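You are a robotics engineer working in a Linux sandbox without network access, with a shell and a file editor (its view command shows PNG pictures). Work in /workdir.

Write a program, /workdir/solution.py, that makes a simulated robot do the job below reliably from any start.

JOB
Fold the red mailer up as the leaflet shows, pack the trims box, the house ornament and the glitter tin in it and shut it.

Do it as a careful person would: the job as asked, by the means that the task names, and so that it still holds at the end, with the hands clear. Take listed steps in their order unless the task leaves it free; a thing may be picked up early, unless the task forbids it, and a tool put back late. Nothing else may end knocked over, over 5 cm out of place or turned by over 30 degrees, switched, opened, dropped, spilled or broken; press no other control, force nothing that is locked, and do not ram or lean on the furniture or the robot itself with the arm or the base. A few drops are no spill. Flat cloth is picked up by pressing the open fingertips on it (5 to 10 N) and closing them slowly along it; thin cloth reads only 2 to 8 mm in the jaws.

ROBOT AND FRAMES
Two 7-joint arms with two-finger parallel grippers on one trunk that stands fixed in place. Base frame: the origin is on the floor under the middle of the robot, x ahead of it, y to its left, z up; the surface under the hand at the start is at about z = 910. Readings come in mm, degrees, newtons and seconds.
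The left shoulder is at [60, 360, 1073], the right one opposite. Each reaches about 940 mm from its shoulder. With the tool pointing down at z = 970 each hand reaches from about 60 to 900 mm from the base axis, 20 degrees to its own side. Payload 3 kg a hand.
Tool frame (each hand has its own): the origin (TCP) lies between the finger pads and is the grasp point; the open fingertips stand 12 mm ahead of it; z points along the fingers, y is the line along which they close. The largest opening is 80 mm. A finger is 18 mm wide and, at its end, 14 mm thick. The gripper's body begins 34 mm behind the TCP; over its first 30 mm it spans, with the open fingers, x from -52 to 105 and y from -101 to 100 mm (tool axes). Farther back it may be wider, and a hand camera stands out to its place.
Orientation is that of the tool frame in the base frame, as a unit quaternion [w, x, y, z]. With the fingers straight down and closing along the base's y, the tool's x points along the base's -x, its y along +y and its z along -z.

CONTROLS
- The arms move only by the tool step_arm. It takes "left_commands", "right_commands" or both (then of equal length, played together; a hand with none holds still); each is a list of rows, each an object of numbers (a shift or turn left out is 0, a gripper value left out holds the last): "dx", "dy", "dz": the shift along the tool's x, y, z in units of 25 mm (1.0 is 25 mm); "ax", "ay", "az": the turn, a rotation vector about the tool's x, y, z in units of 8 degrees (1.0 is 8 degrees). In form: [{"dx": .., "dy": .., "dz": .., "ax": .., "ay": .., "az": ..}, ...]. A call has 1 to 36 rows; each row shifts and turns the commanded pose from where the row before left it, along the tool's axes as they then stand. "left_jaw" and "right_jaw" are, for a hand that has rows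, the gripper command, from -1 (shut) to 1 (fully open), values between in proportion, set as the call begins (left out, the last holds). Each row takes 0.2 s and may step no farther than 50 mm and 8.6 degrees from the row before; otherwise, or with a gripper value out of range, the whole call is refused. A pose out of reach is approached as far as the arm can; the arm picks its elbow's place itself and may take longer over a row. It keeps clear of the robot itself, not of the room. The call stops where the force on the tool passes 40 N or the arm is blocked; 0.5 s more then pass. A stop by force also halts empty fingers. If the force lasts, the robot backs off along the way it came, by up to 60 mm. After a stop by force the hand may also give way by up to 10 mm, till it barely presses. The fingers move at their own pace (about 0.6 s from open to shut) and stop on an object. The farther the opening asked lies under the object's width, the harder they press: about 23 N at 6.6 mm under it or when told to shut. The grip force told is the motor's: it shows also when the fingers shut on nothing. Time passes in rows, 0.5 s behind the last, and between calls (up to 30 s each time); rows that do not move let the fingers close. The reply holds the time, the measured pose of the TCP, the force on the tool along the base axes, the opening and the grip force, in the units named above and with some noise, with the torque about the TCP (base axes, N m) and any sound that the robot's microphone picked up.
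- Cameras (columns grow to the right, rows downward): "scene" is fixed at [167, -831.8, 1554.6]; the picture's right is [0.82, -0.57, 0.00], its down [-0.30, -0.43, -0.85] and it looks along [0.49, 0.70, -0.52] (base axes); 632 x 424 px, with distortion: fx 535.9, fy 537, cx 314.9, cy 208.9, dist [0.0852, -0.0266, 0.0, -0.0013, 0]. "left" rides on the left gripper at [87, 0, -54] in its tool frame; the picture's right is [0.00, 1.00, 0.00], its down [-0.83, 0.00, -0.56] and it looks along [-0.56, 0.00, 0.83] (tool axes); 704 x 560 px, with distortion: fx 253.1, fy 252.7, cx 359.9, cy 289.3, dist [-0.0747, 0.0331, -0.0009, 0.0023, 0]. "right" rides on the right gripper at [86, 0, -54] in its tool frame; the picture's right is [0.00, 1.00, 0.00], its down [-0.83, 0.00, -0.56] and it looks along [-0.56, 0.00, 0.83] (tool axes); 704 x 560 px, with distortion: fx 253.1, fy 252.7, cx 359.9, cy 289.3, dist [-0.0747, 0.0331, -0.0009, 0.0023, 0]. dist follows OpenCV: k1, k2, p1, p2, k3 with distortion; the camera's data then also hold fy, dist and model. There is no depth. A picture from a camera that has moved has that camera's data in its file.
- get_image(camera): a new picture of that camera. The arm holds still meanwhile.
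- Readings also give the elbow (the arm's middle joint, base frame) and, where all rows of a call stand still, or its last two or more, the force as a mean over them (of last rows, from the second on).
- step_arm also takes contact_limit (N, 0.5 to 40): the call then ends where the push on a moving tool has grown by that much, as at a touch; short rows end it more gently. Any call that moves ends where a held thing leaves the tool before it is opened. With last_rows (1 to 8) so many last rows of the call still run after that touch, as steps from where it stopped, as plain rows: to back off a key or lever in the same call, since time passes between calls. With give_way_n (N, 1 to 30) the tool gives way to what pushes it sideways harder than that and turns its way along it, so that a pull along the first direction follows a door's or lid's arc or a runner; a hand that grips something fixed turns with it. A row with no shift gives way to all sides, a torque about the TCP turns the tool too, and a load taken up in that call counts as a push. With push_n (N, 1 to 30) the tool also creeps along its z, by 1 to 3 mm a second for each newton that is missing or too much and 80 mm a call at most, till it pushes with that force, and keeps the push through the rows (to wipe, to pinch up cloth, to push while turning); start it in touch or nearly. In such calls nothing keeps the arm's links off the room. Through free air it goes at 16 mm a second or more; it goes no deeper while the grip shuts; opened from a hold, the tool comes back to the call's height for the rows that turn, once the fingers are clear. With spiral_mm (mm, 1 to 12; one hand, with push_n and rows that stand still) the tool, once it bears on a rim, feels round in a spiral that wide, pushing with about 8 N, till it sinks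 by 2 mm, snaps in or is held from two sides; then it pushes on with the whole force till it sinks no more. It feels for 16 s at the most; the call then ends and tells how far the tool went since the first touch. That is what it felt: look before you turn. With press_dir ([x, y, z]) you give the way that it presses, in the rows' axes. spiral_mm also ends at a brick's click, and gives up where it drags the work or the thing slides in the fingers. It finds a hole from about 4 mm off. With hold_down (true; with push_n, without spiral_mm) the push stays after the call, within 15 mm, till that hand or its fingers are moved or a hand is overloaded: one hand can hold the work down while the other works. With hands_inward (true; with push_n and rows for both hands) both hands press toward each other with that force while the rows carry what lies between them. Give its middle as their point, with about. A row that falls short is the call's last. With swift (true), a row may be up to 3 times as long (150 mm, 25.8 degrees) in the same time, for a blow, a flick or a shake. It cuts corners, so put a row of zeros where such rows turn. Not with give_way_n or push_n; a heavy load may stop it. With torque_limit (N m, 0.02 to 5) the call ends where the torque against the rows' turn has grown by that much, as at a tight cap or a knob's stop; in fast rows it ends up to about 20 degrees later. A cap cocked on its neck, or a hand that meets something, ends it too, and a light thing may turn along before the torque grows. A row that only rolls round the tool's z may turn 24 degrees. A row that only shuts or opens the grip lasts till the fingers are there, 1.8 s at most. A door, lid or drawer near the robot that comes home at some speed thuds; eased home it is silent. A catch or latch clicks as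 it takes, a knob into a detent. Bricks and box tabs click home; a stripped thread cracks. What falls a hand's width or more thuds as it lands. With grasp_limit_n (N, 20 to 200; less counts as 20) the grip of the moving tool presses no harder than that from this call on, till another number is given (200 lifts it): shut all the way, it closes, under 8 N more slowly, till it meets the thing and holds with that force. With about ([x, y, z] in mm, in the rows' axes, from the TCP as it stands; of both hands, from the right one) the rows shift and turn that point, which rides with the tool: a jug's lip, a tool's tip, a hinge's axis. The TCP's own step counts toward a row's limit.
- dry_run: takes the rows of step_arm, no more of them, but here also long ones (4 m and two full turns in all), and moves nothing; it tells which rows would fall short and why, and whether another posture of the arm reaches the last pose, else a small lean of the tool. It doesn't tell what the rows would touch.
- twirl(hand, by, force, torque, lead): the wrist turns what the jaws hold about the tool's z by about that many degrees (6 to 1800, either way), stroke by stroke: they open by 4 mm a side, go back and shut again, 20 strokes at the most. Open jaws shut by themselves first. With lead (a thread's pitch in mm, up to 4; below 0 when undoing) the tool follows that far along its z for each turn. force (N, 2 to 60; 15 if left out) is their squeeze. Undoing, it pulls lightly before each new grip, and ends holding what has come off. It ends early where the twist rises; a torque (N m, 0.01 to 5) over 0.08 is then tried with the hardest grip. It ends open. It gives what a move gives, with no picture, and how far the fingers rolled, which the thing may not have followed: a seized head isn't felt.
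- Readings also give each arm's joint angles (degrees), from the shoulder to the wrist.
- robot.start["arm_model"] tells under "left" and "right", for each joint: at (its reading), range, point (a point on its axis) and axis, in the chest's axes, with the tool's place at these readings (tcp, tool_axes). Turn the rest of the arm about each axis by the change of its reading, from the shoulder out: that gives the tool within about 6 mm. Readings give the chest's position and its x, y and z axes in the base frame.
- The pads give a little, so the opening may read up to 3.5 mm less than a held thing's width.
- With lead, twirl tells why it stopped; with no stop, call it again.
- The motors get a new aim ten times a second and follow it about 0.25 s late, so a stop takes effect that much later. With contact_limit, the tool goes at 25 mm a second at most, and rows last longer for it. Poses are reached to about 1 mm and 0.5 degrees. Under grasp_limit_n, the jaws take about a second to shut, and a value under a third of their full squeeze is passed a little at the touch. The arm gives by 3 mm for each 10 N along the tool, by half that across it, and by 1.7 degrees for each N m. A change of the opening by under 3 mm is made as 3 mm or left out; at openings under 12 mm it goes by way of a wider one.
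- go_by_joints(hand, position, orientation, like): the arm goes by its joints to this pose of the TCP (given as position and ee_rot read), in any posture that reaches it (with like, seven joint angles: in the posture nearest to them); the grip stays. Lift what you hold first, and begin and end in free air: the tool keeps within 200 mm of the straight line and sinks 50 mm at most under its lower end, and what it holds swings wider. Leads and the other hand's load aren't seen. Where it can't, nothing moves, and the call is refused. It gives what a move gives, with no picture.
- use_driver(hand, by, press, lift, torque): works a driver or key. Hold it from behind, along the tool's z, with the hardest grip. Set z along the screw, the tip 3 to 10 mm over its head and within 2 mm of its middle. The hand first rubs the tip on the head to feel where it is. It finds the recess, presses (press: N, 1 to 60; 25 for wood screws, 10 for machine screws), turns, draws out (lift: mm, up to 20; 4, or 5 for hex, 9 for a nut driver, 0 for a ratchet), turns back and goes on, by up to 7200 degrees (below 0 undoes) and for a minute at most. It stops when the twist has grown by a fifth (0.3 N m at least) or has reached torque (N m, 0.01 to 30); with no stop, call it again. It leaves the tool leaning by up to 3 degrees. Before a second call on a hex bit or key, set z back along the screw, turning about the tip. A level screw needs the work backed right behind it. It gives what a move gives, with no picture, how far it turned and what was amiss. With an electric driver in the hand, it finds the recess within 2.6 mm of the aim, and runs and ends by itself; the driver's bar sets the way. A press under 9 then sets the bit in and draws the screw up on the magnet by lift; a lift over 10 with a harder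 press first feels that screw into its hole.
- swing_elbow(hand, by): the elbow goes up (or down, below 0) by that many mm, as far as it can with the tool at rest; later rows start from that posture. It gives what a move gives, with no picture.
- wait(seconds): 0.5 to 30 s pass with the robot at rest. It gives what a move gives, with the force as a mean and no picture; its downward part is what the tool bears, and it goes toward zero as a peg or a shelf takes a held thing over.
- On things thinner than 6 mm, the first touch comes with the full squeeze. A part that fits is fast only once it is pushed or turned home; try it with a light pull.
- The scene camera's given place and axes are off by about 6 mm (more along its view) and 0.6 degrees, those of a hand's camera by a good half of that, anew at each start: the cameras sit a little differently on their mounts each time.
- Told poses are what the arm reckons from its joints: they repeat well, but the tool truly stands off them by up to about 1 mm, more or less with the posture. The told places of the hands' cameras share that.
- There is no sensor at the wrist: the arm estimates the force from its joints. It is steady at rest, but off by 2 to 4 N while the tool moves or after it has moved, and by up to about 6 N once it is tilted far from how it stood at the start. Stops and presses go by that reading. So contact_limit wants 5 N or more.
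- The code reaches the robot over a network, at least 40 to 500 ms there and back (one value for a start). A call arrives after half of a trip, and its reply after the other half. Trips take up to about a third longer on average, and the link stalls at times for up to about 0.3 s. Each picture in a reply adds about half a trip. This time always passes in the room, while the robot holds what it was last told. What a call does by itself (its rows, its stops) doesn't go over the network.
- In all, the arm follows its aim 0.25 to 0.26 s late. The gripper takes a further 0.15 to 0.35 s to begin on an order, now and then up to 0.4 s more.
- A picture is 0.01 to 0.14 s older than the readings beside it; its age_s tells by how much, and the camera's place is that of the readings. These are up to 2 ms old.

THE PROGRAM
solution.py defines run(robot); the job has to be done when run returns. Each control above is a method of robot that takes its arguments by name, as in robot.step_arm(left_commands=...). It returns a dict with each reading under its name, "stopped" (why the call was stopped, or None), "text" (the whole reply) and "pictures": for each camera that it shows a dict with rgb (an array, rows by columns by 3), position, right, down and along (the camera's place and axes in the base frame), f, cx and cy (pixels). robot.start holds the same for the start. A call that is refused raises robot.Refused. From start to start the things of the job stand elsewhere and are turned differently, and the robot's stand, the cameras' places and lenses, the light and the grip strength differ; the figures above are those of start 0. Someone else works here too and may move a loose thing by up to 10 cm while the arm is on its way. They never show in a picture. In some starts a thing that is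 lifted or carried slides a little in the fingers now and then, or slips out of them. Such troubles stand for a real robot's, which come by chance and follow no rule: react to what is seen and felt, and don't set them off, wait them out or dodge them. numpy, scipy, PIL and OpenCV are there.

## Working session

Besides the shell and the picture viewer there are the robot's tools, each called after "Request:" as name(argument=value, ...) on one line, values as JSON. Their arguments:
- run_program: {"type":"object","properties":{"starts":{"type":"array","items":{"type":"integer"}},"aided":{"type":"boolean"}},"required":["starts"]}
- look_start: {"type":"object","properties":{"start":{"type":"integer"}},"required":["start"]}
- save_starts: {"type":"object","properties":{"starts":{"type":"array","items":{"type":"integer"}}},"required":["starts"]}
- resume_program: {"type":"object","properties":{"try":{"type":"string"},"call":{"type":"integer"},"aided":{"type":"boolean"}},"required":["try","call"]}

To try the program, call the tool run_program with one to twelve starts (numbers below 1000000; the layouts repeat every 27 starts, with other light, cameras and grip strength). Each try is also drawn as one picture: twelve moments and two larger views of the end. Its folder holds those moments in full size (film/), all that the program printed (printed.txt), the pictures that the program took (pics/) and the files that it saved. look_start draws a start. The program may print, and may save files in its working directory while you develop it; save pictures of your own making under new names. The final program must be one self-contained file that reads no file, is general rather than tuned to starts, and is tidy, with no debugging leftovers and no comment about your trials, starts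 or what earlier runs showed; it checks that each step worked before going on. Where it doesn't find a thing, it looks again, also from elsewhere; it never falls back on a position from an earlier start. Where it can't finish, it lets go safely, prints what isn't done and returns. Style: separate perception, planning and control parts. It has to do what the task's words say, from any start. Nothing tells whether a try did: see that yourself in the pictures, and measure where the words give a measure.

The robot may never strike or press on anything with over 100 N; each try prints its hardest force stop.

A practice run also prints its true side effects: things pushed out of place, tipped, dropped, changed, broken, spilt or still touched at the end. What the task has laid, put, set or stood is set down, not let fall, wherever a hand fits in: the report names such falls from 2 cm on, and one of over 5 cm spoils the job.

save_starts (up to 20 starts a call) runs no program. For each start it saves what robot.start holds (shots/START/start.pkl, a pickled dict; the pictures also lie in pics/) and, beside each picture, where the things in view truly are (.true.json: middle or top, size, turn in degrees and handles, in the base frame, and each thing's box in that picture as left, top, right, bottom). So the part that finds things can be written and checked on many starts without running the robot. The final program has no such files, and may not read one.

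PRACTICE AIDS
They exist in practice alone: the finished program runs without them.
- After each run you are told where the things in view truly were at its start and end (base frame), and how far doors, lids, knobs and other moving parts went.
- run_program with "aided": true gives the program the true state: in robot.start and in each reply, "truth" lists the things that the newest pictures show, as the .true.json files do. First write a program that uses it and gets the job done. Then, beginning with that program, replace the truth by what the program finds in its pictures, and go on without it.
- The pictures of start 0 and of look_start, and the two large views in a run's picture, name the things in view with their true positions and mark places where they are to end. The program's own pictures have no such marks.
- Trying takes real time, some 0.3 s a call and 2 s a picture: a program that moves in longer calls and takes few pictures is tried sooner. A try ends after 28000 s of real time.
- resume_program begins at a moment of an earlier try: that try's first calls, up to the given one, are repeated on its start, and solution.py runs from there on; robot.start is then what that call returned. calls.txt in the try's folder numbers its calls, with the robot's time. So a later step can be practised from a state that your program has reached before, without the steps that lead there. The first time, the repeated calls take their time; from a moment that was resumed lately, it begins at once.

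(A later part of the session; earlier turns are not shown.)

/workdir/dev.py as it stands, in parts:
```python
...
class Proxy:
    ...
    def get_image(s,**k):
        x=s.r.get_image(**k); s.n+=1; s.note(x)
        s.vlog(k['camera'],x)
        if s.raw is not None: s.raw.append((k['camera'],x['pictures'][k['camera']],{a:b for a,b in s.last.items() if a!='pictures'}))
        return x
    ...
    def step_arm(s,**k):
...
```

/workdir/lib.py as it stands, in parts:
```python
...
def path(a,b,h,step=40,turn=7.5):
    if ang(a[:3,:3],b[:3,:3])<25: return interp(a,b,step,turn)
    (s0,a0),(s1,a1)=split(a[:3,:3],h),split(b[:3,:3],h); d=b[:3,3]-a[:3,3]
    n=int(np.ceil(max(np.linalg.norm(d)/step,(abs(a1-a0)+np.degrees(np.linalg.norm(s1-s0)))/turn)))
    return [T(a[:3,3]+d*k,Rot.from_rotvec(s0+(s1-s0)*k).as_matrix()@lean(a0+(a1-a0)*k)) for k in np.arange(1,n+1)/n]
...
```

```bash
cd /workdir; ls runs/145_start96; cat runs/145_start96/printed.txt | tail -40; tail -60 runs/145_start96/calls.txt | cut -c1-220
```

```text
calls.txt
film
film.png
pics
printed.txt
solution.py
Trying to pack the house ornament: stopped in row 3 (right hand): the force on the tool changed by as much as was asked.
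Trying to pack the house ornament: stopped in row 2 (right hand): the force on the tool changed by as much as was asked.
Trying to pack the house ornament: stopped in row 3 (right hand): the force on the tool changed by as much as was asked.
Trying to pack the house ornament: stopped in row 2 (right hand): the force on the tool changed by as much as was asked.
Trying to pack the house ornament: stopped in row 2 (right hand): the force on the tool changed by as much as was asked.
Trying to pack the house ornament: stopped in row 2 (right hand): the force on the tool changed by as much as was asked.
Trying to pack the house ornament: stopped in row 2 (right hand): the force on the tool changed by as much as was asked.
Not done: pack the house ornament; pack the glitter tin; fold the lid's wings; fold the tuck flap; shut the lid
727 1091.1 s get_image
728 1092.5 s dry_run
729 1096.0 s step_arm
730 1096.3 s dry_run
731 1096.4 s dry_run
732 1100.1 s step_arm
733 1100.3 s get_image
734 1100.6 s dry_run
735 1102.1 s step_arm
736 1102.4 s get_image
737 1103.9 s step_arm
738 1105.0 s step_arm
739 1105.2 s dry_run
740 1106.8 s step_arm
741 1107.0 s dry_run
742 1110.5 s step_arm
743 1112.0 s step_arm
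744 1112.2 s dry_run
745 1117.1 s step_arm
746 1117.3 s dry_run
747 1120.6 s step_arm
748 1120.8 s get_image
749 1121.0 s get_image
750 1122.2 s dry_run
751 1125.7 s step_arm
752 1125.8 s dry_run
753 1129.7 s step_arm
754 1129.9 s get_image
755 1132.9 s step_arm
756 1133.1 s dry_run
757 1139.4 s step_arm
758 1139.5 s get_image
759 1141.2 s step_arm
760 1141.3 s dry_run
761 1143.2 s step_arm
762 1143.5 s get_image
763 1143.8 s dry_run
764 1149.4 s step_arm
765 1149.5 s dry_run
766 1152.8 s step_arm
767 1153.0 s get_image
768 1153.3 s get_image
769 1154.7 s dry_run
770 1158.2 s step_arm
771 1158.5 s dry_run
772 1158.7 s dry_run
773 1162.4 s step_arm
774 1162.6 s get_image
775 1162.9 s dry_run
776 1164.4 s step_arm
777 1164.6 s get_image
778 1166.3 s step_arm
779 1167.4 s step_arm
780 1167.6 s dry_run
781 1169.3 s step_arm
782 1171.2 s step_arm
783 1171.3 s dry_run
784 1174.8 s step_arm
785 1177.3 s step_arm
786 1178.8 s step_arm
```

```bash
cd /workdir; cat src/p5_control.py; grep -n "def way_down" -A12 src/p4_room.py; sed -n 600,735p runs/145_start96/calls.txt | awk '{printf "%s:%s ", $1, substr($4,1,4)}'; ls runs/145_start96/pics | tail -50 | tr '\n' ' '
```

```text
# =================================================================================================
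# Control
# =================================================================================================

class OutOfReach(Trouble):
    """The arm can't follow a path; nothing of its last part was moved."""


class LostGrip(Trouble):
    """What a hand held has left its fingers."""


def rotation_between(a, b):
    return Rotation.from_matrix(a[:3, :3].T @ b[:3, :3]).as_rotvec(degrees=True)


def lean_and_azimuth(pose, hand):
    """The hand's lean as a rotation vector, and its camera's azimuth within the wrist's range."""
    z = pose[:3, 2]
    axis = np.cross((0, 0, -1.0), z)
    size = np.linalg.norm(axis)
    lean = axis / max(size, 1e-9) * bearing(-z[2], size)
    x = Rotation.from_rotvec(-lean, degrees=True).apply(pose[:3, 0])
    lowest = (-70 if hand == "left" else -290) - 60 * z[1]
    return lean, (bearing(x[0], x[1]) - lowest) % 360 + lowest


def between(a, b, hand, step, swing=7.5, least=1):
    """Poses from a to b, no more than a step and a swing apart, b included."""
    way, rotation = b[:3, 3] - a[:3, 3], rotation_between(a, b)
    angle = np.linalg.norm(rotation)
    if angle < 25:
        def axes(k):
            return a[:3, :3] @ Rotation.from_rotvec(rotation * k, degrees=True).as_matrix()
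    else:
        (lean, azimuth), (end_lean, end_azimuth) = lean_and_azimuth(a, hand), lean_and_azimuth(b, hand)
        angle = abs(end_azimuth - azimuth) + np.linalg.norm(end_lean - lean)

        def axes(k):
            leaning = Rotation.from_rotvec(lean + (end_lean - lean) * k, degrees=True).as_matrix()
            return leaning @ downward(azimuth + (end_azimuth - azimuth) * k)[:3, :3]
    count = int(np.ceil(max(np.linalg.norm(way) / step, angle / swing, least) - 1e-6))
    return [make_pose(a[:3, 3] + way * k, axes(k)) for k in np.arange(1, count + 1) / count]


def rows_along(poses):
    rows = []
    for a, b in zip(poses, poses[1:]):
        values = [*apply(inverse(a), b[:3, 3]) / 25, *rotation_between(a, b) / 8]
        rows.append(dict(zip(("dx", "dy", "dz", "ax", "ay", "az"), map(float, values))))
    return rows


ELBOW_UP = (0, -25, 20, 143, 35, 36, -45)        # joint angles of either arm at its lookout
ELBOW_OUT = (-80, 45, 125, 142, -55, 40, 30)


class Arms:
    """Moves the hands along base frame poses and keeps the newest readings."""

    ROWS = 36

    def __init__(self, robot):
        self.robot, self.reading = robot, robot.start
        self.aim = {hand: self.pose(hand) for hand in SIDES}
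        self.asked = dict.fromkeys(SIDES, OPEN)
        self.leaning = {}                        # hand: how its aim was shifted to press straight
        self.trail = []                          # (poses, openings) that lead back to free air
        self.clicks = 0

    def pose(self, hand):
        quaternion = np.roll(self.reading[f"{hand}_ee_rot"], -1)
        return make_pose(self.reading[f"{hand}_position"], Rotation.from_quat(quaternion).as_matrix())

    def force(self, hand):
        return np.array(self.reading[f"{hand}_force"])

    def opening(self, hand):
        return self.reading[f"{hand}_gripper_width"]

    def view(self, camera, picture=None):
        if picture is None:
            reply = self.robot.get_image(camera=camera)
            self.clicks += "click" in self._heard(reply)
            picture = reply["pictures"][camera]
        hands = {hand: (self.pose(hand), self.opening(hand), np.array(self.reading[f"{hand}_elbow"]))
                 for hand in SIDES}
        return View(camera, picture, hands)

    def reaches(self, paths):
        """Whether the arms can follow the paths, told without moving."""
        return self._in_reach({f"{hand}_commands": rows_along([self.aim[hand], *poses[:self.ROWS]])
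                               for hand, poses in self._fill(paths, 120, 25).items()})

    def move(self, paths, jaws=None, step=40.0, settle=False, carrying=False, **options):
        """Moves each hand through its poses. jaws: the openings asked as the move begins.
        settle: the move ends in free air, where the aim can be set to the measured pose.
        carrying: it is a trouble if what the fingers hold leaves them."""
        ahead = self._fill(paths, step)
        openings = {f"{hand}_jaw": float(opening) * 2 / OPEN - 1 for hand, opening in (jaws or {}).items()}
        self.trail.append(({hand: [self.aim[hand]] for hand in paths}, dict(self.asked)))
        self.asked.update(jaws or {})
        while any(ahead.values()):
            commands = {f"{hand}_commands": rows_along([self.aim[hand], *poses[:self.ROWS]])
                        for hand, poses in ahead.items()}
            length = max(sum(np.abs(list(row.values())).sum() for row in rows) for rows in commands.values())
            if length > 2.5 and not self._in_reach(commands):
                raise OutOfReach(f"a move of the {' and '.join(paths)} hand is out of reach")
            try:
                self.reading = self.robot.step_arm(**commands, **openings, **options)
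            except self.robot.Refused as refusal:
                raise Trouble(f"a move was refused: {refusal}")
            self.clicks += "click" in self._heard(self.reading)
            stop = self.reading["stopped"]
            row = re.search(r"row (\d+)", stop or "")
            done = min(int(row.group(1)) - 1 if row else self.ROWS, len(next(iter(ahead.values()))) - bool(stop))
            for hand, poses in ahead.items():
                self.trail[-1][0][hand] += poses[:done]
                self.aim[hand] = self.trail[-1][0][hand][-1]
            ahead = {hand: poses[done:] for hand, poses in ahead.items()}
            if not stop:
                continue
            self.aim.update({hand: self.pose(hand) for hand in paths})
            if "held thing" not in stop:
                raise Trouble(stop.split(";")[0])
            if carrying:
                self.forget(*paths)
                raise LostGrip("the thing left the fingers")
            ahead = self._fill(ahead, step)
        if settle:
            self.aim.update({hand: self.pose(hand) for hand in paths})

    def take_posture(self, hand, joints):
        """Keeps the tool's pose, in free air, and bends the arm about as the joint angles say."""
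        if np.abs(np.subtract(self.reading[f"{hand}_joint angles"], joints)[[0, 2]]).max() < 45:
            return
        quaternion = np.roll(Rotation.from_matrix(self.aim[hand][:3, :3]).as_quat(), 1)
        try:
            self.reading = self.robot.go_by_joints(hand=hand, position=self.aim[hand][:3, 3].tolist(),
                                                   orientation=quaternion.tolist(), like=list(joints))
        except self.robot.Refused:
            return
        self.aim[hand] = self.pose(hand)

    def set_jaws(self, hand, opening, rows=4):
        """Gives the fingers time to get to the opening or to meet something. Tells where they are."""
        self.move({hand: [self.aim[hand]] * rows}, {hand: opening})
        return self.opening(hand)

    def press(self, hand, pose, force):
        """Presses down at the pose and stays so, without dragging what is under the fingers."""
        self.move({hand: [raised(pose, 3)]})
        options = dict(press_dir=[float(-a) for a in pose[2, :3]], hold_down=True)
        self.leaning[hand] = np.zeros(3)
        for push in (9, force):
            self.move({hand: [self.aim[hand]] * 5}, push_n=push, **options)
        self.leaning[hand] = self.force(hand) * (0.3, 0.3, 0)
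        self.move({hand: [shift(*self.leaning[hand]) @ self.aim[hand]] * 2}, push_n=force, **options)
        del self.trail[-3:]

    def ease_off(self, hand, height=20.0):
        """Ends a press."""
        start = shift(*-self.leaning.pop(hand)) @ self.aim[hand]
        try:
            self.move({hand: [raised(start, 9), raised(start, 9 + height)]}, step=3, settle=True)
        except Trouble:
            self.move({hand: [raised(self.aim[hand], height)]}, step=3, settle=True)
        self.trail.pop()

    def forget(self, *hands):
        """The hands are in free air, so their ways there need never be gone back."""
        for (poses, _), hand in itertools.product(self.trail, hands):
            poses.pop(hand, None)
        self.trail = [entry for entry in self.trail if entry[0]]

    def go_back(self):
        """Takes the hands back the way they came, opening them where they had closed."""
        for hand in list(self.leaning):
            self.ease_off(hand)
        trail = list(self.trail)
        for poses, openings in reversed(trail):
            try:
                self.move({hand: path[::-1] for hand, path in poses.items()}, step=20)
                for hand in poses:
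                    if openings[hand] > self.asked[hand]:
                        self.set_jaws(hand, openings[hand])
            except Trouble:
                continue
        self.trail = []

    def _fill(self, paths, step, swing=7.5):
        """Lists of poses, a row apart, that lead the hands through their paths in step."""
        filled = {hand: [self.aim[hand]] for hand in paths}
        for index in range(max(map(len, paths.values()))):
            legs = {hand: (filled[hand][-1], path[min(index, len(path) - 1)], hand, step, swing)
                    for hand, path in paths.items()}
            count = max(len(between(*leg)) for leg in legs.values())
            for hand, leg in legs.items():
                filled[hand] += between(*leg, count)
        return {hand: poses[1:] for hand, poses in filled.items()}

    def _in_reach(self, commands):
        try:
            return self.robot.dry_run(**commands)["text"].startswith("every row is in reach")
        except self.robot.Refused:
            return False

    @staticmethod
    def _heard(reply):
        return "".join(line for line in reply["text"].splitlines() if line.startswith("heard"))

224:def way_down(pose):
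225-    """The poses through which the hand comes down to a grasp or a release."""
226-    return [raised(backed(pose, 50), 45), raised(backed(pose, 20), 12), pose]
227-
228-
229-def awkwardness(room, hand, pose, points):
230-    """The cost of working in a pose, from its strain and its clearance; over 3 it is no option."""
231-    poses = way_down(pose)
232-    worst, gap = max(strain(hand, each) for each in poses), room.arm_clearance(hand, poses, points).min()
233-    return np.inf if worst > 1.15 or gap < 5 else worst ** 2 + max(30 - gap, 0) ** 2 / 350
234-
235-
236-def ranked(ways, most):
600:step 601:dry_ 602:step 603:get_ 604:get_ 605:dry_ 606:step 607:dry_ 608:dry_ 609:step 610:get_ 611:dry_ 612:step 613:get_ 614:step 615:step 616:dry_ 617:step 618:dry_ 619:step 620:step 621:dry_ 622:step 623:dry_ 624:step 625:get_ 626:get_ 627:dry_ 628:step 629:dry_ 630:step 631:get_ 632:step 633:dry_ 634:step 635:get_ 636:step 637:dry_ 638:step 639:get_ 640:dry_ 641:step 642:dry_ 643:step 644:get_ 645:get_ 646:dry_ 647:step 648:dry_ 649:dry_ 650:step 651:get_ 652:dry_ 653:step 654:get_ 655:step 656:step 657:dry_ 658:step 659:dry_ 660:step 661:step 662:dry_ 663:step 664:dry_ 665:step 666:get_ 667:get_ 668:dry_ 669:step 670:dry_ 671:step 672:get_ 673:step 674:dry_ 675:step 676:get_ 677:step 678:dry_ 679:step 680:get_ 681:dry_ 682:step 683:dry_ 684:step 685:get_ 686:get_ 687:dry_ 688:step 689:dry_ 690:dry_ 691:step 692:get_ 693:dry_ 694:step 695:get_ 696:step 697:step 698:dry_ 699:step 700:dry_ 701:step 702:step 703:dry_ 704:step 705:dry_ 706:step 707:get_ 708:get_ 709:dry_ 710:step 711:dry_ 712:step 713:get_ 714:step 715:dry_ 716:step 717:get_ 718:step 719:dry_ 720:step 721:get_ 722:dry_ 723:step 724:dry_ 725:step 726:get_ 727:get_ 728:dry_ 729:step 730:dry_ 731:dry_ 732:step 733:get_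 734:dry_ 735:step 724_right.json 724_right.png 728_right.json 728_right.png 732_right.json 732_right.png 738_right.json 738_right.png 739_left.json 739_left.png 745_right.json 745_right.png 748_right.json 748_right.png 760_right.json 760_right.png 761_left.json 761_left.png 766_right.json 766_right.png 770_right.json 770_right.png 774_right.json 774_right.png 780_right.json 780_right.png 781_left.json 781_left.png 787_right.json 787_right.png 790_right.json 790_right.png 802_right.json 802_right.png 803_left.json 803_left.png 808_right.json 808_right.png 812_right.json 812_right.png 816_right.json 816_right.png 822_right.json 822_right.png 823_left.json 823_left.png 829_right.json 829_right.png 832_right.json 832_right.png 
```

View /workdir/runs/145_start96/film.png

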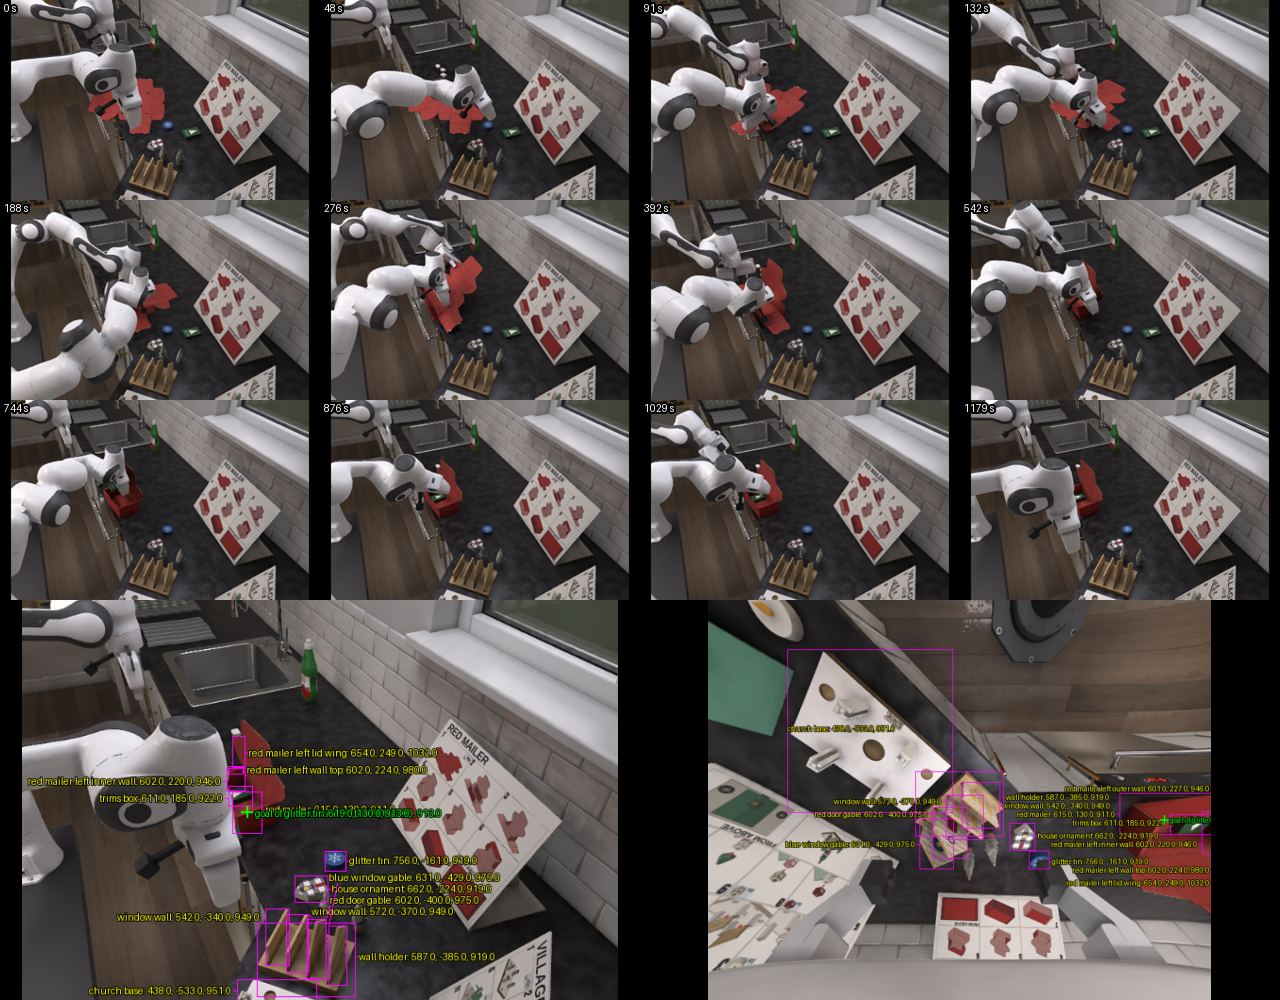

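```bash
cd /workdir; sed -n 560,616p runs/145_start96/calls.txt | awk '{printf "%s:%s ", $1, substr($4,1,4)}'; echo; ls runs/145_start96/pics | grep -E "^(6[0-6][0-9])_.*png" | tr '\n' ' '; cat runs/145_start96/pics/832_right.json; cat wrapper_solution.py; cp solution.py /tmp/solution_official.py; cmp solution.py main_v145.py && echo same
```

```text
560:dry_ 561:step 562:get_ 563:get_ 564:dry_ 565:step 566:dry_ 567:dry_ 568:step 569:get_ 570:dry_ 571:step 572:get_ 573:step 574:step 575:dry_ 576:step 577:dry_ 578:step 579:step 580:dry_ 581:step 582:dry_ 583:step 584:get_ 585:get_ 586:dry_ 587:step 588:dry_ 589:step 590:get_ 591:step 592:dry_ 593:step 594:get_ 595:step 596:dry_ 597:step 598:get_ 599:dry_ 600:step 601:dry_ 602:step 603:get_ 604:get_ 605:dry_ 606:step 607:dry_ 608:dry_ 609:step 610:get_ 611:dry_ 612:step 613:get_ 614:step 615:step 616:dry_ 
601_right.png 606_right.png 611_right.png 612_left.png 618_right.png 621_right.png 633_right.png 634_left.png 640_right.png 644_right.png 648_right.png 653_right.png 654_left.png 660_right.png 663_right.png {"position": [571.8, -212.4, 1009.0], "right": [0.0837, 0.9959, -0.0335], "down": [0.7467, -0.0404, 0.6639], "along": [0.6599, -0.0806, -0.7471], "f": 253.1, "cx": 359.9, "cy": 289.3, "fy": 252.7, "dist": [-0.0747, 0.0331, -0.0009, 0.0023, 0], "model": "radial", "age_s": 0.041}import sys; sys.path.insert(0,'/workdir')
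import dev
def run(robot): dev.start(robot)
same
```

View /workdir/runs/145_start96/pics/832_right.png

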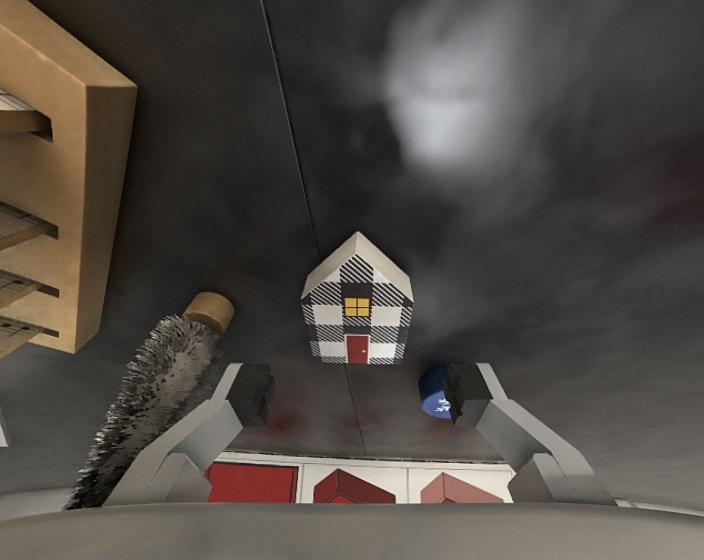

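```bash
cd /workdir; cat > solution.py <<'E'
import sys; sys.path.insert(0,'/workdir')
import numpy as np
def run(robot):
    s=robot.start
    print({k:s[k] for k in s if k.startswith('right')})
    from scipy.spatial.transform import Rotation as R
    M=R.from_quat(np.roll(s['right_ee_rot'],-1)).as_matrix()
    print(M.round(2))
    d=20*M[:,2]+np.array([0,0,-12.])
    t=M.T@d/25/10
    for i in range(10):
        r=robot.step_arm(right_commands=[dict(dx=float(t[0]),dy=float(t[1]),dz=float(t[2])),{},{},{}])
        print(i,r['right_position'],r['right_force'],r['right_wrist_torque'],r['stopped'])
        if np.linalg.norm(r['right_force'])>25: break
    robot.get_image(camera='scene'); robot.get_image(camera='right')
E
cat src/p4_room.py
```

```text
# =================================================================================================
# Planning: room for the work, for sliding the blank and for moving the things
# =================================================================================================

EDGE_TO_BASE = 93.0                              # leaves the front wall's rim out over the edge
BLANK_MIDDLE = np.array([0, 55.0, 0])
SHOULDERS = {hand: np.array([60, -360 * side, 1073]) for hand, side in SIDES.items()}
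WORK_SPACE = (                                   # (u, v, v, z): what the folding needs, from z up
    (242, -58, 58, 0), (176, -78, 78, 0), (148, -124, 205, 0), (86, -124, 290, 0),
    (425, -30, 60, 90), (310, -200, 210, 90), (240, -200, 260, 90))


def hand_points(opening):
    points = np.vstack([wire_points(part, 5) for part in hand_parts(opening)])
    return points[np.unique(np.round(points / (9, 9, 12)), axis=0, return_index=True)[1]]


def forearm_points(hand, poses):
    """For each tool pose, points under the forearm. It meets the wrist beside the tool's axis, and
    bulges along the axis of that joint toward the other arm."""
    def unit(vectors):
        return vectors / np.linalg.norm(vectors, axis=1, keepdims=True)

    side, poses = SIDES[hand], np.array(poses)
    wrists, fingers = poses[:, :3] @ (0, 0, -WRIST, 1), poses[:, :3, 2]
    to_elbow = unit(apply(turn("z", -4 * side), unit((SHOULDERS[hand] - wrists) * (1, 1, 0))) + (0, 0, 0.6))
    axes = unit(np.cross(fingers, to_elbow))
    joints = wrists + 88 * np.cross(axes, fingers)
    return np.stack([joints + to_elbow * along + axes * aside * side - (0, 0, 45 - 15 * (aside in (-45, bulge)))
                     for along, bulge in ((-35, 110), (0, 122), (40, 115), (80, 100), (120, 80))
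                     for aside in np.linspace(-45, bulge, 6)], 1)


def thing_points(name):
    """Points all over a thing's footprint."""
    return wire_points(np.array([(x, y, 0) for x, y in THINGS[name][::len(THINGS[name]) // 6 + 1]]), 7)


def work_space_points():
    points = [(a, b, z) for u, v0, v1, z in WORK_SPACE for a in sweep(-u, u, 14) for b in sweep(v0, v1, 14)]
    return np.array(points)


class Room:
    """The counter with its front edge and the heights of what stands on it."""

    def __init__(self, heights, z, edge):
        self.z, self.edge = z, edge
        self.heights = np.where(self.inland(MAP.points(z)) > 24, heights, 0)
        self.distances = np.array([ndimage.distance_transform_edt(self.heights <= level) for level in LEVELS])

    def inland(self, points):
        """How far points lie behind the counter's edge."""
        return points[..., 0] - self.edge[0] - self.edge[1] * points[..., 1]

    def edge_pose(self, y, inland):
        """The pose of a mailer that faces the edge from that far behind it."""
        return flat_pose(self.edge[0] + self.edge[1] * y + inland, y, self.z, -90 - bearing(1, self.edge[1]))

    def handy_pose(self, y):
        """Where along the counter's depth the hands work best on the mailer, once it need not stand out."""
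        return self.edge_pose(y, np.clip(560 - self.edge[0], 66, 110))

    def footprint(self, name, pose):
        return MAP.cover([apply(pose, [(x, y, 0) for x, y in THINGS[name]])])

    def without(self, things):
        """The room with the things, and their blurred borders in the map, taken out."""
        heights = self.heights.copy()
        for name, pose in things.items():
            heights[ndimage.distance_transform_edt(~self.footprint(name, pose)) * MAP.cell < 22] = 0
        return Room(heights, self.z, self.edge)

    def holding(self, things, state=None):
        """The room with the things, and the mailer in that state, put in."""
        heights = self.heights.copy()
        for name, pose in things.items():
            heights = np.maximum(heights, self.footprint(name, pose) * THING_HEIGHT)
        for pose, (*_, outline) in zip(panel_poses(state) if state else [], PANELS.values()):
            points = apply(pose, [(u, v, CARD) for u, v in outline])
            heights = np.maximum(heights, MAP.cover([points]) * (points[:, 2].max() - self.z))
        return Room(heights, self.z, self.edge)

    def lowered(self, heights):
        """The room with nothing higher than in another map."""
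        return Room(np.minimum(self.heights, heights), self.z, self.edge)

    def reserving(self, slide, work_pose, *places):
        """An empty room in which all that the blank's slide and the folding need stands high, and
        so do the surroundings of the places."""
        outlines = [outline for pose in slide for outline in blank_outlines(pose)]
        outlines += [apply(place, [(130 * cos(a), 130 * sin(a), 0) for a in range(0, 360, 30)]) for place in places]
        outlines += [apply(work_pose, corners((-u, u), (v0, v1), (0,)))[[0, 1, 3, 2]]
                     for u, v0, v1, z in WORK_SPACE if z < 30]
        return Room(ndimage.binary_dilation(MAP.cover(outlines), iterations=3) * 500, self.z, self.edge)

    def gaps(self, points):
        """For each point, the level distance to the nearest thing that reaches up to it."""
        level = np.maximum(np.searchsorted(LEVELS, points[..., 2] - self.z) - 1, 0)
        cell = np.clip(np.rint(MAP.index(points)).astype(int), 0, np.array(self.heights.shape) - 1)
        return self.distances[level, cell[..., 0], cell[..., 1]] * MAP.cell

    def clearance(self, poses, points):
        """The least gap round points that ride on each of the poses."""
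        poses = np.array(poses)
        return self.gaps(points @ poses[:, :3, :3].transpose(0, 2, 1) + poses[:, None, :3, 3]).min(1)

    def arm_clearance(self, hand, poses, points):
        """The same for poses of a hand, with its forearm."""
        return np.minimum(self.clearance(poses, points), self.gaps(forearm_points(hand, poses)).min(1))


def open_box(pose):
    """The state of the mailer at the pose when it is ready to be packed."""
    folds = {name: 90.0 * (name not in ("lid", "tuck") and "wing" not in name) for name in CREASES}
    return {**folds, "x": pose[0, 3], "y": pose[1, 3], "z": pose[2, 3], "yaw": yaw_of(pose)}


def strain(hand, pose):
    """How awkward a tool pose is for the arm: 0 if easy, over 1 if likely out of its reach."""
    arm = apply(pose, (0, 0, -WRIST)) - SHOULDERS[hand]
    azimuth = (lean_and_azimuth(pose, hand)[1] - bearing(arm[0], arm[1])) * -SIDES[hand]
    stretch = np.linalg.norm(arm) + 0.2 * max(arm[2] - 80, 0)
    return max(0, (stretch - 700) / 85, (380 - stretch) / 100, (abs(azimuth - 100) - 115) / 40)


def risen(hand, pose, height):
    """The pose that much higher. An outstretched arm gets there by swinging up from its shoulder."""
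    arm = apply(raised(pose, height), (0, 0, -WRIST)) - SHOULDERS[hand]
    if np.linalg.norm(arm) < 720:
        return raised(pose, height)
    return turn("y", -bearing(arm[0], height), SHOULDERS[hand]) @ pose


def choose_work_pose(room, inland=EDGE_TO_BASE):
    """Where along the counter's edge the folding has the most room."""
    points = work_space_points()

    def cost(y):
        return np.exp(-room.gaps(apply(room.edge_pose(y, inland), points)) / 10).sum() + abs(y - 70) / 10

    return room.edge_pose(min(range(0, 201, 5), key=cost), inland)


def plan_slide(room, start, goal):
    """The poses through which the flat blank is best slid, on the counter and clear of the rest."""
    rim = np.column_stack([RIMS.points, np.zeros(len(RIMS.points))])[RIMS.cut][::3]
    a, b = apply(start, BLANK_MIDDLE), apply(goal, BLANK_MIDDLE)
    swing = wrap(yaw_of(goal) - yaw_of(start))
    shares = sweep(0, 1, 1 / max(np.linalg.norm(b - a) / 12, abs(swing) / 3, 3))
    best = (np.inf, None)
    for bulge in itertools.product(range(-90, 91, 15), range(-120, 121, 20), (0,)):
        middles = a + np.outer(shares, b - a) + np.outer(np.minimum(1.5 * sin(180 * shares), 1), bulge)
        poses = [flat_pose(*middle, yaw_of(start) + swing * share) @ shift(*-BLANK_MIDDLE)
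                 for middle, share in zip(middles, shares)]
        cost = (np.maximum(20 - room.clearance(poses, rim), 0) ** 2).mean() + np.linalg.norm(bulge) / 8
        cost += (np.maximum(85 - room.inland(middles), 0) ** 2 + np.maximum(middles[:, 0] - 640, 0) ** 2 / 60).mean()
        best = min(best, (cost, poses), key=lambda pair: pair[0])
    return best[1]


NOTCHES = (((144.3, -55.4), (1, -1)), ((144.3, 55.4), (1, 1)), ((82.3, 220.9), (1, 1)))
NOTCH_OPENING = 30.0


def notch_pose(notch, side, azimuth, lean, gap):
    """One finger in an inner corner of the blank, that far from both rims and leaning over the card.
    The other rests on the card and so keeps it just off the counter, on which it would stick."""
    corner, out = np.array(NOTCHES[notch]) * (side, 1)
    along_x, along_y = np.sign(out @ downward(azimuth)[:2, :2])
    axes = downward(azimuth, -lean * along_x, 2.7 * along_y)
    return placed((*(corner + out * gap), CARD - 1.4), axes,
                  (-along_x * HALF_FINGER, along_y * NOTCH_OPENING / 2, TIP))


def plan_strokes(room, path):
    """Ways to begin a slide with the blank caged between two fingers in opposite notches, the best
    first: (how many poses of the path it gets through, hand: (notch, side, azimuth, lean))."""
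    points = hand_points(NOTCH_OPENING)
    options = {hand: [] for hand in SIDES}
    for hand, *hold in itertools.product(SIDES, range(3), (1, -1), range(0, 360, 90), (0, 20)):
        poses = np.array(path) @ notch_pose(*hold, 0)
        cost = np.maximum([max(strain(hand, pose), strain(hand, raised(pose, 50))) for pose in poses],
                          1.2 - room.clearance(poses, points) / 25)
        wrists = poses[:, 1] @ (0, 0, -WRIST / 2, 1)
        options[hand].append((hold, np.maximum.accumulate(cost), wrists))
    ways = []
    for (left, left_cost, left_y), (right, right_cost, right_y) in itertools.product(options["left"], options["right"]):
        if left[1] != right[1] and (left[0] == 0) != (right[0] == 0):
            crossing = np.maximum.accumulate(1 - (left_y - right_y - 60) / 120)
            cost = np.max([left_cost, right_cost, crossing], 0)
            count = np.count_nonzero(cost < 1)
            if count > 2:
                facing = sum(abs(wrap(yaw_of(path[count // 2]) + hold[2] - 180)) for hold in (left, right))
                merit = count / len(path) + 0.5 * (count == len(path)) - 0.3 * cost[count - 1] - facing / 2000
                merit -= 0.03 * (left[0] + right[0]) + (left[3] + right[3]) / 15
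                ways.append((merit, count, {"left": left, "right": right}))
    return [way[1:] for way in sorted(ways, key=lambda way: -way[0])]


GRASP_OPENING = 70.0


def plain_grasp(name, azimuth):
    """The grasp, in the thing's frame, with which it can be put into the box."""
    return placed((0, -5 * (name == "house ornament"), 5), downward(azimuth, 7 if SLOTS[name] else 3), (0, 0, TIP))


def grasp_choices(name, plain):
    """(cost, grasp in the thing's frame) of the plain grasps, or of all."""
    round_thing = name == "glitter tin"
    for end in range(0, 360, 15) if round_thing else (-90, 90):
        yield 0.0, plain_grasp(name, end)
        skews = (0,) if round_thing else (0, -12, 12, -24, 24)
        for skew, pitch, roll in [] if plain else itertools.product(skews, (0, -15, 20, 35), (0, -8, 8)):
            height = 2 + HALF_FINGER * abs(sin(pitch)) + (GRASP_OPENING / 2 + FINGER) * abs(sin(roll))
            point = (0, -5 * (name == "house ornament"), height)
            yield (0.1 + abs(skew) / 40 + abs(pitch) / 120 + abs(roll) / 14,
                   placed(point, downward(end + skew, pitch, roll), (0, 0, TIP)))


def way_down(pose):
    """The poses through which the hand comes down to a grasp or a release."""
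    return [raised(backed(pose, 50), 45), raised(backed(pose, 20), 12), pose]


def awkwardness(room, hand, pose, points):
    """The cost of working in a pose, from its strain and its clearance; over 3 it is no option."""
    poses = way_down(pose)
    worst, gap = max(strain(hand, each) for each in poses), room.arm_clearance(hand, poses, points).min()
    return np.inf if worst > 1.15 or gap < 5 else worst ** 2 + max(30 - gap, 0) ** 2 / 350


def ranked(ways, most):
    """Of ways (cost, ...), those that cost less than that, the cheapest first."""
    return sorted((way for way in ways if way[0] < most), key=lambda way: way[0])


def plan_grasps(room, name, pose, plain):
    """(cost, hand, grasp in the thing's frame) of the grasps that have room."""
    points = hand_points(GRASP_OPENING)
    return ranked([(cost + awkwardness(room, hand, pose @ grasp, points) + abs(wrap(yaw_of(pose @ grasp) - 180)) / 600
                    + max(side * (pose[1, 3] - 120) + 60, 0) / 250, hand, grasp)
                   for cost, grasp in grasp_choices(name, plain)
                   for hand, side in SIDES.items() if side * (pose[1, 3] - 70) < (170 if plain else 260)], 3)


def thinned(grasps, pose):
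    """The best grasp of each hand from each side."""
    best = {}
    for cost, hand, grasp in grasps:
        best.setdefault((hand, round(yaw_of(pose @ grasp) / 60) % 6), (cost, hand, grasp))
    return list(best.values())


def pushing_hands():
    """(cost, pose) of shut hands whose fingers reach along x to the origin, just off the counter."""
    points = hand_points(0)
    for azimuth, lean, lean_to in itertools.product(range(0, 360, 90), (0, 15, 30, 42), range(0, 360, 90)):
        pose = turn("z", lean_to) @ turn("y", lean) @ downward(azimuth - lean_to) @ shift(z=-TIP)
        fingers = apply(pose, points[points[:, 2] > -5])
        pose = shift(-fingers[:, 0].max(), 0, 4 - fingers[:, 2].min()) @ pose
        if (lean or not lean_to) and apply(pose, points[points[:, 2] < -30])[:, 2].min() > 3 + 19 * (lean_to == 0):
            yield lean / 100 + 0.2 * abs(sin(azimuth)), pose


def plan_pushes(room, name, pose):
    """(cost, hand, its poses, the thing's last pose) of pushes with the shut fingers, straight or
    round a bend, after which the thing can be taken. It turns till it lies flat against them."""
    hand, points, foot = "right" if pose[1, 3] < 150 else "left", hand_points(0), thing_points(name)
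    ways = []
    for face, slant, bend in itertools.product(range(0, 360, 90), (0, -20, 20), (0, 0.3, -0.3, 0.6, -0.6)):
        if bend * slant < 0 or bend and name == "glitter tin":
            continue
        contact = turn("z", face) @ shift(x=apply(turn("z", -face), foot)[:, 0].min())
        step = turn("z", bend * 7) @ shift(x=14) @ turn("z", bend * 7)
        track = np.array([pose @ contact @ turn("z", slant) @ np.linalg.matrix_power(step, k) for k in range(13)])
        passed = [each @ turn("z", -slant * max(1 - k / 4, 0)) @ inverse(contact) for k, each in enumerate(track)]
        track[0] = track[0] @ shift(x=-8)
        gaps = room.clearance(passed, foot)
        hands = ranked([(cost + awkwardness(room, hand, track[0] @ touch, points), touch)
                        for cost, touch in pushing_hands()], 3.5)
        for count in (3, 5, 7, 10, 13):
            end = passed[count - 1]
            if gaps[:count].min() < min(gaps[0], 8) or gaps[count - 1] < 8 or room.inland(end[:3, 3]) < 70:
                break
            strokes = [(cost, list(track[:count] @ touch)) for cost, touch in hands]
            strokes = ranked([(cost + awkwardness(room, hand, poses[-1], points), poses) for cost, poses in strokes
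                              if room.arm_clearance(hand, poses, points).min() >= 5], 6)
            for grasp_cost, *_ in plan_grasps(room, name, end, False)[:1] if strokes else ():
                ways += [(cost + 2 * grasp_cost + count / 10 + abs(bend) + abs(slant) / 50, hand, poses, end)
                         for cost, poses in strokes[:2]]
    return ranked(ways, np.inf)


def plan_topples(room, name, pose, height):
    """(cost, hand, its poses) of pushes that tip over a thing that stands on an edge, along the pose's x."""
    hand, points = "right" if pose[1, 3] < 150 else "left", hand_points(0)
    ways = []
    for face, (cost, touch) in itertools.product((90, -90), pushing_hands()):
        poses = [pose @ turn("z", face) @ shift(x, 0, 0.7 * height) @ touch for x in sweep(-17, 0.3 * height, 8)]
        bed = room.clearance([pose @ turn("z", face) @ shift(x=height / 2 + 9) @ turn("z", 90)], thing_points(name))[0]
        cost += sum(awkwardness(room, hand, each, points) for each in (poses[0], poses[-1])) + max(25 - bed, 0) / 10
        ways += [(cost, hand, poses)] * int(bed > 0)
    return ranked(ways, 7)


def plan_parking(room, later, taken, name, pose, hand, grasp):
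    """(cost, pose) of the places to set a thing down in. room: as it is now; later: as it will be
    when the thing is fetched; taken: a Room in which the places that have to stay free stand high."""
    points, foot = hand_points(GRASP_OPENING), thing_points(name)
    spots = [room.edge_pose(y, inland) @ turn("z", yaw) for inland in range(60, 420, 20)
             for y in range(-420, 560, 20) for yaw in range(0, 360, 45)]
    gaps = np.minimum(taken.clearance(spots, foot), room.clearance(spots, foot) - 8)
    ways = []
    for spot, gap in zip(spots, gaps):
        if gap > 8 and abs(wrap(yaw_of(spot @ grasp) - yaw_of(pose @ grasp))) < 120 and strain(hand, spot @ grasp) < 1:
            cost = awkwardness(room, hand, spot @ grasp, points)
            if cost < 3:
                cost += min(3 + room.inland(spot[:3, 3]) / 150,
                            *(awkwardness(later, hand, spot @ plain_grasp(name, end), points) for end in (-90, 90)))
                ways.append((cost + max(30 - gap, 0) / 25 + np.linalg.norm(spot[:2, 3] - pose[:2, 3]) / 400, spot))
    return ranked(ways, np.inf)


def plan_routes(room, hand, start, end, points, detours, loaded):
    """(cost, poses) of ways from start to end, straight or by a detour where the hand turns.
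    A load might slip, so it is kept low and away from the counter's edge."""
    def cost(marks):
        poses = np.array([pose for a, b in zip(marks, marks[1:]) for pose in between(a, b, hand, 25, 12)])
        risk = (poses[:, 2, 3] - room.z - 20) / 500 + np.maximum(65 - room.inland(poses[:, :3, 3]), 0) / 130
        close = np.maximum(22 - room.arm_clearance(hand, poses, points), 0) ** 2 / 40
        return (close + loaded * risk).sum() + 20 * max(0, max(strain(hand, mark) for mark in marks[1:]) - 0.9)

    def leg(a, b):
        """Up as far as it takes, over and down."""
        arcs = {lift: [raised(mark, max(min(a[2, 3], b[2, 3]) + lift - mark[2, 3], 0)) for mark in (a, b)] + [b]
                for lift in (0, 35, 70, 110, 160, 220)}
        return ranked([(cost([a, *arc]) + lift / 100, arc) for lift, arc in arcs.items()], np.inf)[0]

    ways = [leg(start, end)]
    for detour in detours:
        come, turned = make_pose(detour, start), make_pose(detour, end)
        (first_cost, first), (last_cost, last) = leg(start, come), leg(turned, end)
        ways.append((first_cost + cost([come, turned]) + last_cost + 1 - loaded, first + [turned] + last))
    return ranked(ways, np.inf)
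```

Request:
resume_program(try="145_start96", call=571, aided=false)

```text
start 96: the program ran to its end; ended at 859 s after 6 calls; force stops 0; side effects: church tree0 is still touched; picture: runs/146_start96/film.png
truly, at the start (base frame, mm): red mailer middle [728.0, 101.0, 911.0], turned 65.0 degrees; trims box middle [853.0, -226.0, 919.0], turned -95.0 degrees; red mailer inside top [724.0, 103.0, 913.0], turned 65.0 degrees; house ornament middle [662.0, -224.0, 919.0], turned 85.0 degrees; glitter tin middle [771.0, -134.0, 919.0], turned 156.0 degrees; window wall middle [542.0, -340.0, 949.0], turned -135.0 degrees; window wall middle [572.0, -370.0, 949.0], turned -135.0 degrees; red door gable middle [602.0, -400.0, 975.0], turned -135.0 degrees; red mailer right lid wing middle [618.0, 276.0, 911.0], turned to 0.0 degrees (shut 90.0, open 0.0); blue window gable middle [631.0, -429.0, 975.0], turned -135.0 degrees; snowy tree middle [665.0, -307.0, 957.0], turned -90.0 degrees; wall holder middle [587.0, -385.0, 919.0], turned -135.0 degrees; red mailer lid middle [570.0, 175.0, 911.0], turned to -0.0 degrees (shut 90.0, open 0.0); red mailer right back ear middle [700.0, 245.0, 911.0], turned to 0.0 degrees (shut 90.0, open 0.0); red mailer back wall middle [648.0, 138.0, 911.0], turned to -0.0 degrees (shut 90.0, open 0.0); red mailer tuck flap middle [495.0, 210.0, 911.0], turned to -0.0 degrees (shut 90.0, open 0.0)
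truly, at the end (base frame, mm): red mailer middle [615.0, 130.0, 911.0], turned -82.0 degrees; trims box middle [611.0, 185.0, 922.0], turned -84.0 degrees; red mailer inside top [619.0, 130.0, 913.0], turned -82.0 degrees; house ornament middle [662.0, -224.0, 919.0], turned 85.0 degrees; glitter tin middle [756.0, -161.0, 919.0], turned 150.0 degrees; snowy tree middle [667.0, -306.0, 957.0], turned -90.0 degrees; snowy tree middle [718.0, -360.0, 957.0], turned -90.0 degrees; window wall middle [542.0, -340.0, 949.0], turned -135.0 degrees; window wall middle [572.0, -370.0, 949.0], turned -135.0 degrees; wall holder middle [587.0, -385.0, 919.0], turned -135.0 degrees; red door gable middle [602.0, -400.0, 975.0], turned -135.0 degrees; blue window gable middle [631.0, -429.0, 975.0], turned -135.0 degrees; red mailer right outer wall middle [629.0, 32.0, 946.0], turned to 89.6 degrees (shut 90.0, open 0.0); red mailer right lid wing middle [686.0, 27.0, 1032.0], turned to -0.9 degrees (shut 90.0, open 0.0); red mailer right wall top middle [628.0, 36.0, 980.0], turned to 89.3 degrees (shut 90.0, open 0.0); red mailer right back ear middle [658.0, 40.0, 944.0], turned to 89.5 degrees (shut 90.0, open 0.0)
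truly, parts that move: red mailer right lid wing turns from 90 (shut) to 0 (open) degrees: 0 at the start, -1.1 to 1.1 on the way, -0.9 at the end; red mailer lid turns from 90 (shut) to 0 (open) degrees: -0 at the start, -0.4 to 8.9 on the way, 0.2 at the end; red mailer right back ear turns from 90 (shut) to 0 (open) degrees: 0 at the start, -22.1 to 135.1 on the way, 89.5 at the end; red mailer back wall turns from 90 (shut) to 0 (open) degrees: -0 at the start, -0.4 to 146.6 on the way, 89.1 at the end; red mailer tuck flap turns from 90 (shut) to 0 (open) degrees: -0 at the start, -0.1 to 1.5 on the way, 1.2 at the end; red mailer left wall top turns from 90 (shut) to 0 (open) degrees: 0 at the start, 0 to 98.9 on the way, 89 at the end; red mailer left outer wall turns from 90 (shut) to 0 (open) degrees: -0 at the start, -2.2 to 90.4 on the way, 89.6 at the end; red mailer left inner wall turns from 90 (shut) to 0 (open) degrees: 0 at the start, 0 to 109.7 on the way, 90.3 at the end
{'right_position': [665.0, -223.4, 966.8], 'right_ee_rot': [0.066, 0.038, 0.997, -0.019], 'right_force': [-1.6, -0.7, 13.5], 'right_wrist_torque': [-1.35, -0.17, -0.08], 'right_gripper_width': 70.3, 'right_finger_force': 0.0, 'right_joint angles': [14.5, 16.1, -1.1, 115.4, -5.6, 42.1, 21.8], 'right_elbow': [221.8, -320.0, 1354.0], "right joints allow a turn about the tool's z of": [130.0, -260.0]}
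[[-0.99  0.08  0.13]
 [ 0.07  1.   -0.04]
 [-0.13 -0.03 -0.99]]
0 [664.9, -222.9, 965.7] [-1.4, -0.6, 16.4] [-1.56, -0.19, 0.0] None
1 [666.0, -223.3, 964.6] [-1.9, -0.8, 21.0] [-1.89, -0.19, -0.02] None
2 [666.7, -223.5, 964.0] [-2.0, -0.8, 24.1] [-2.2, -0.07, -0.08] None
3 [667.3, -223.2, 963.4] [-2.0, -1.2, 27.4] [-2.47, -0.09, -0.08] None
```

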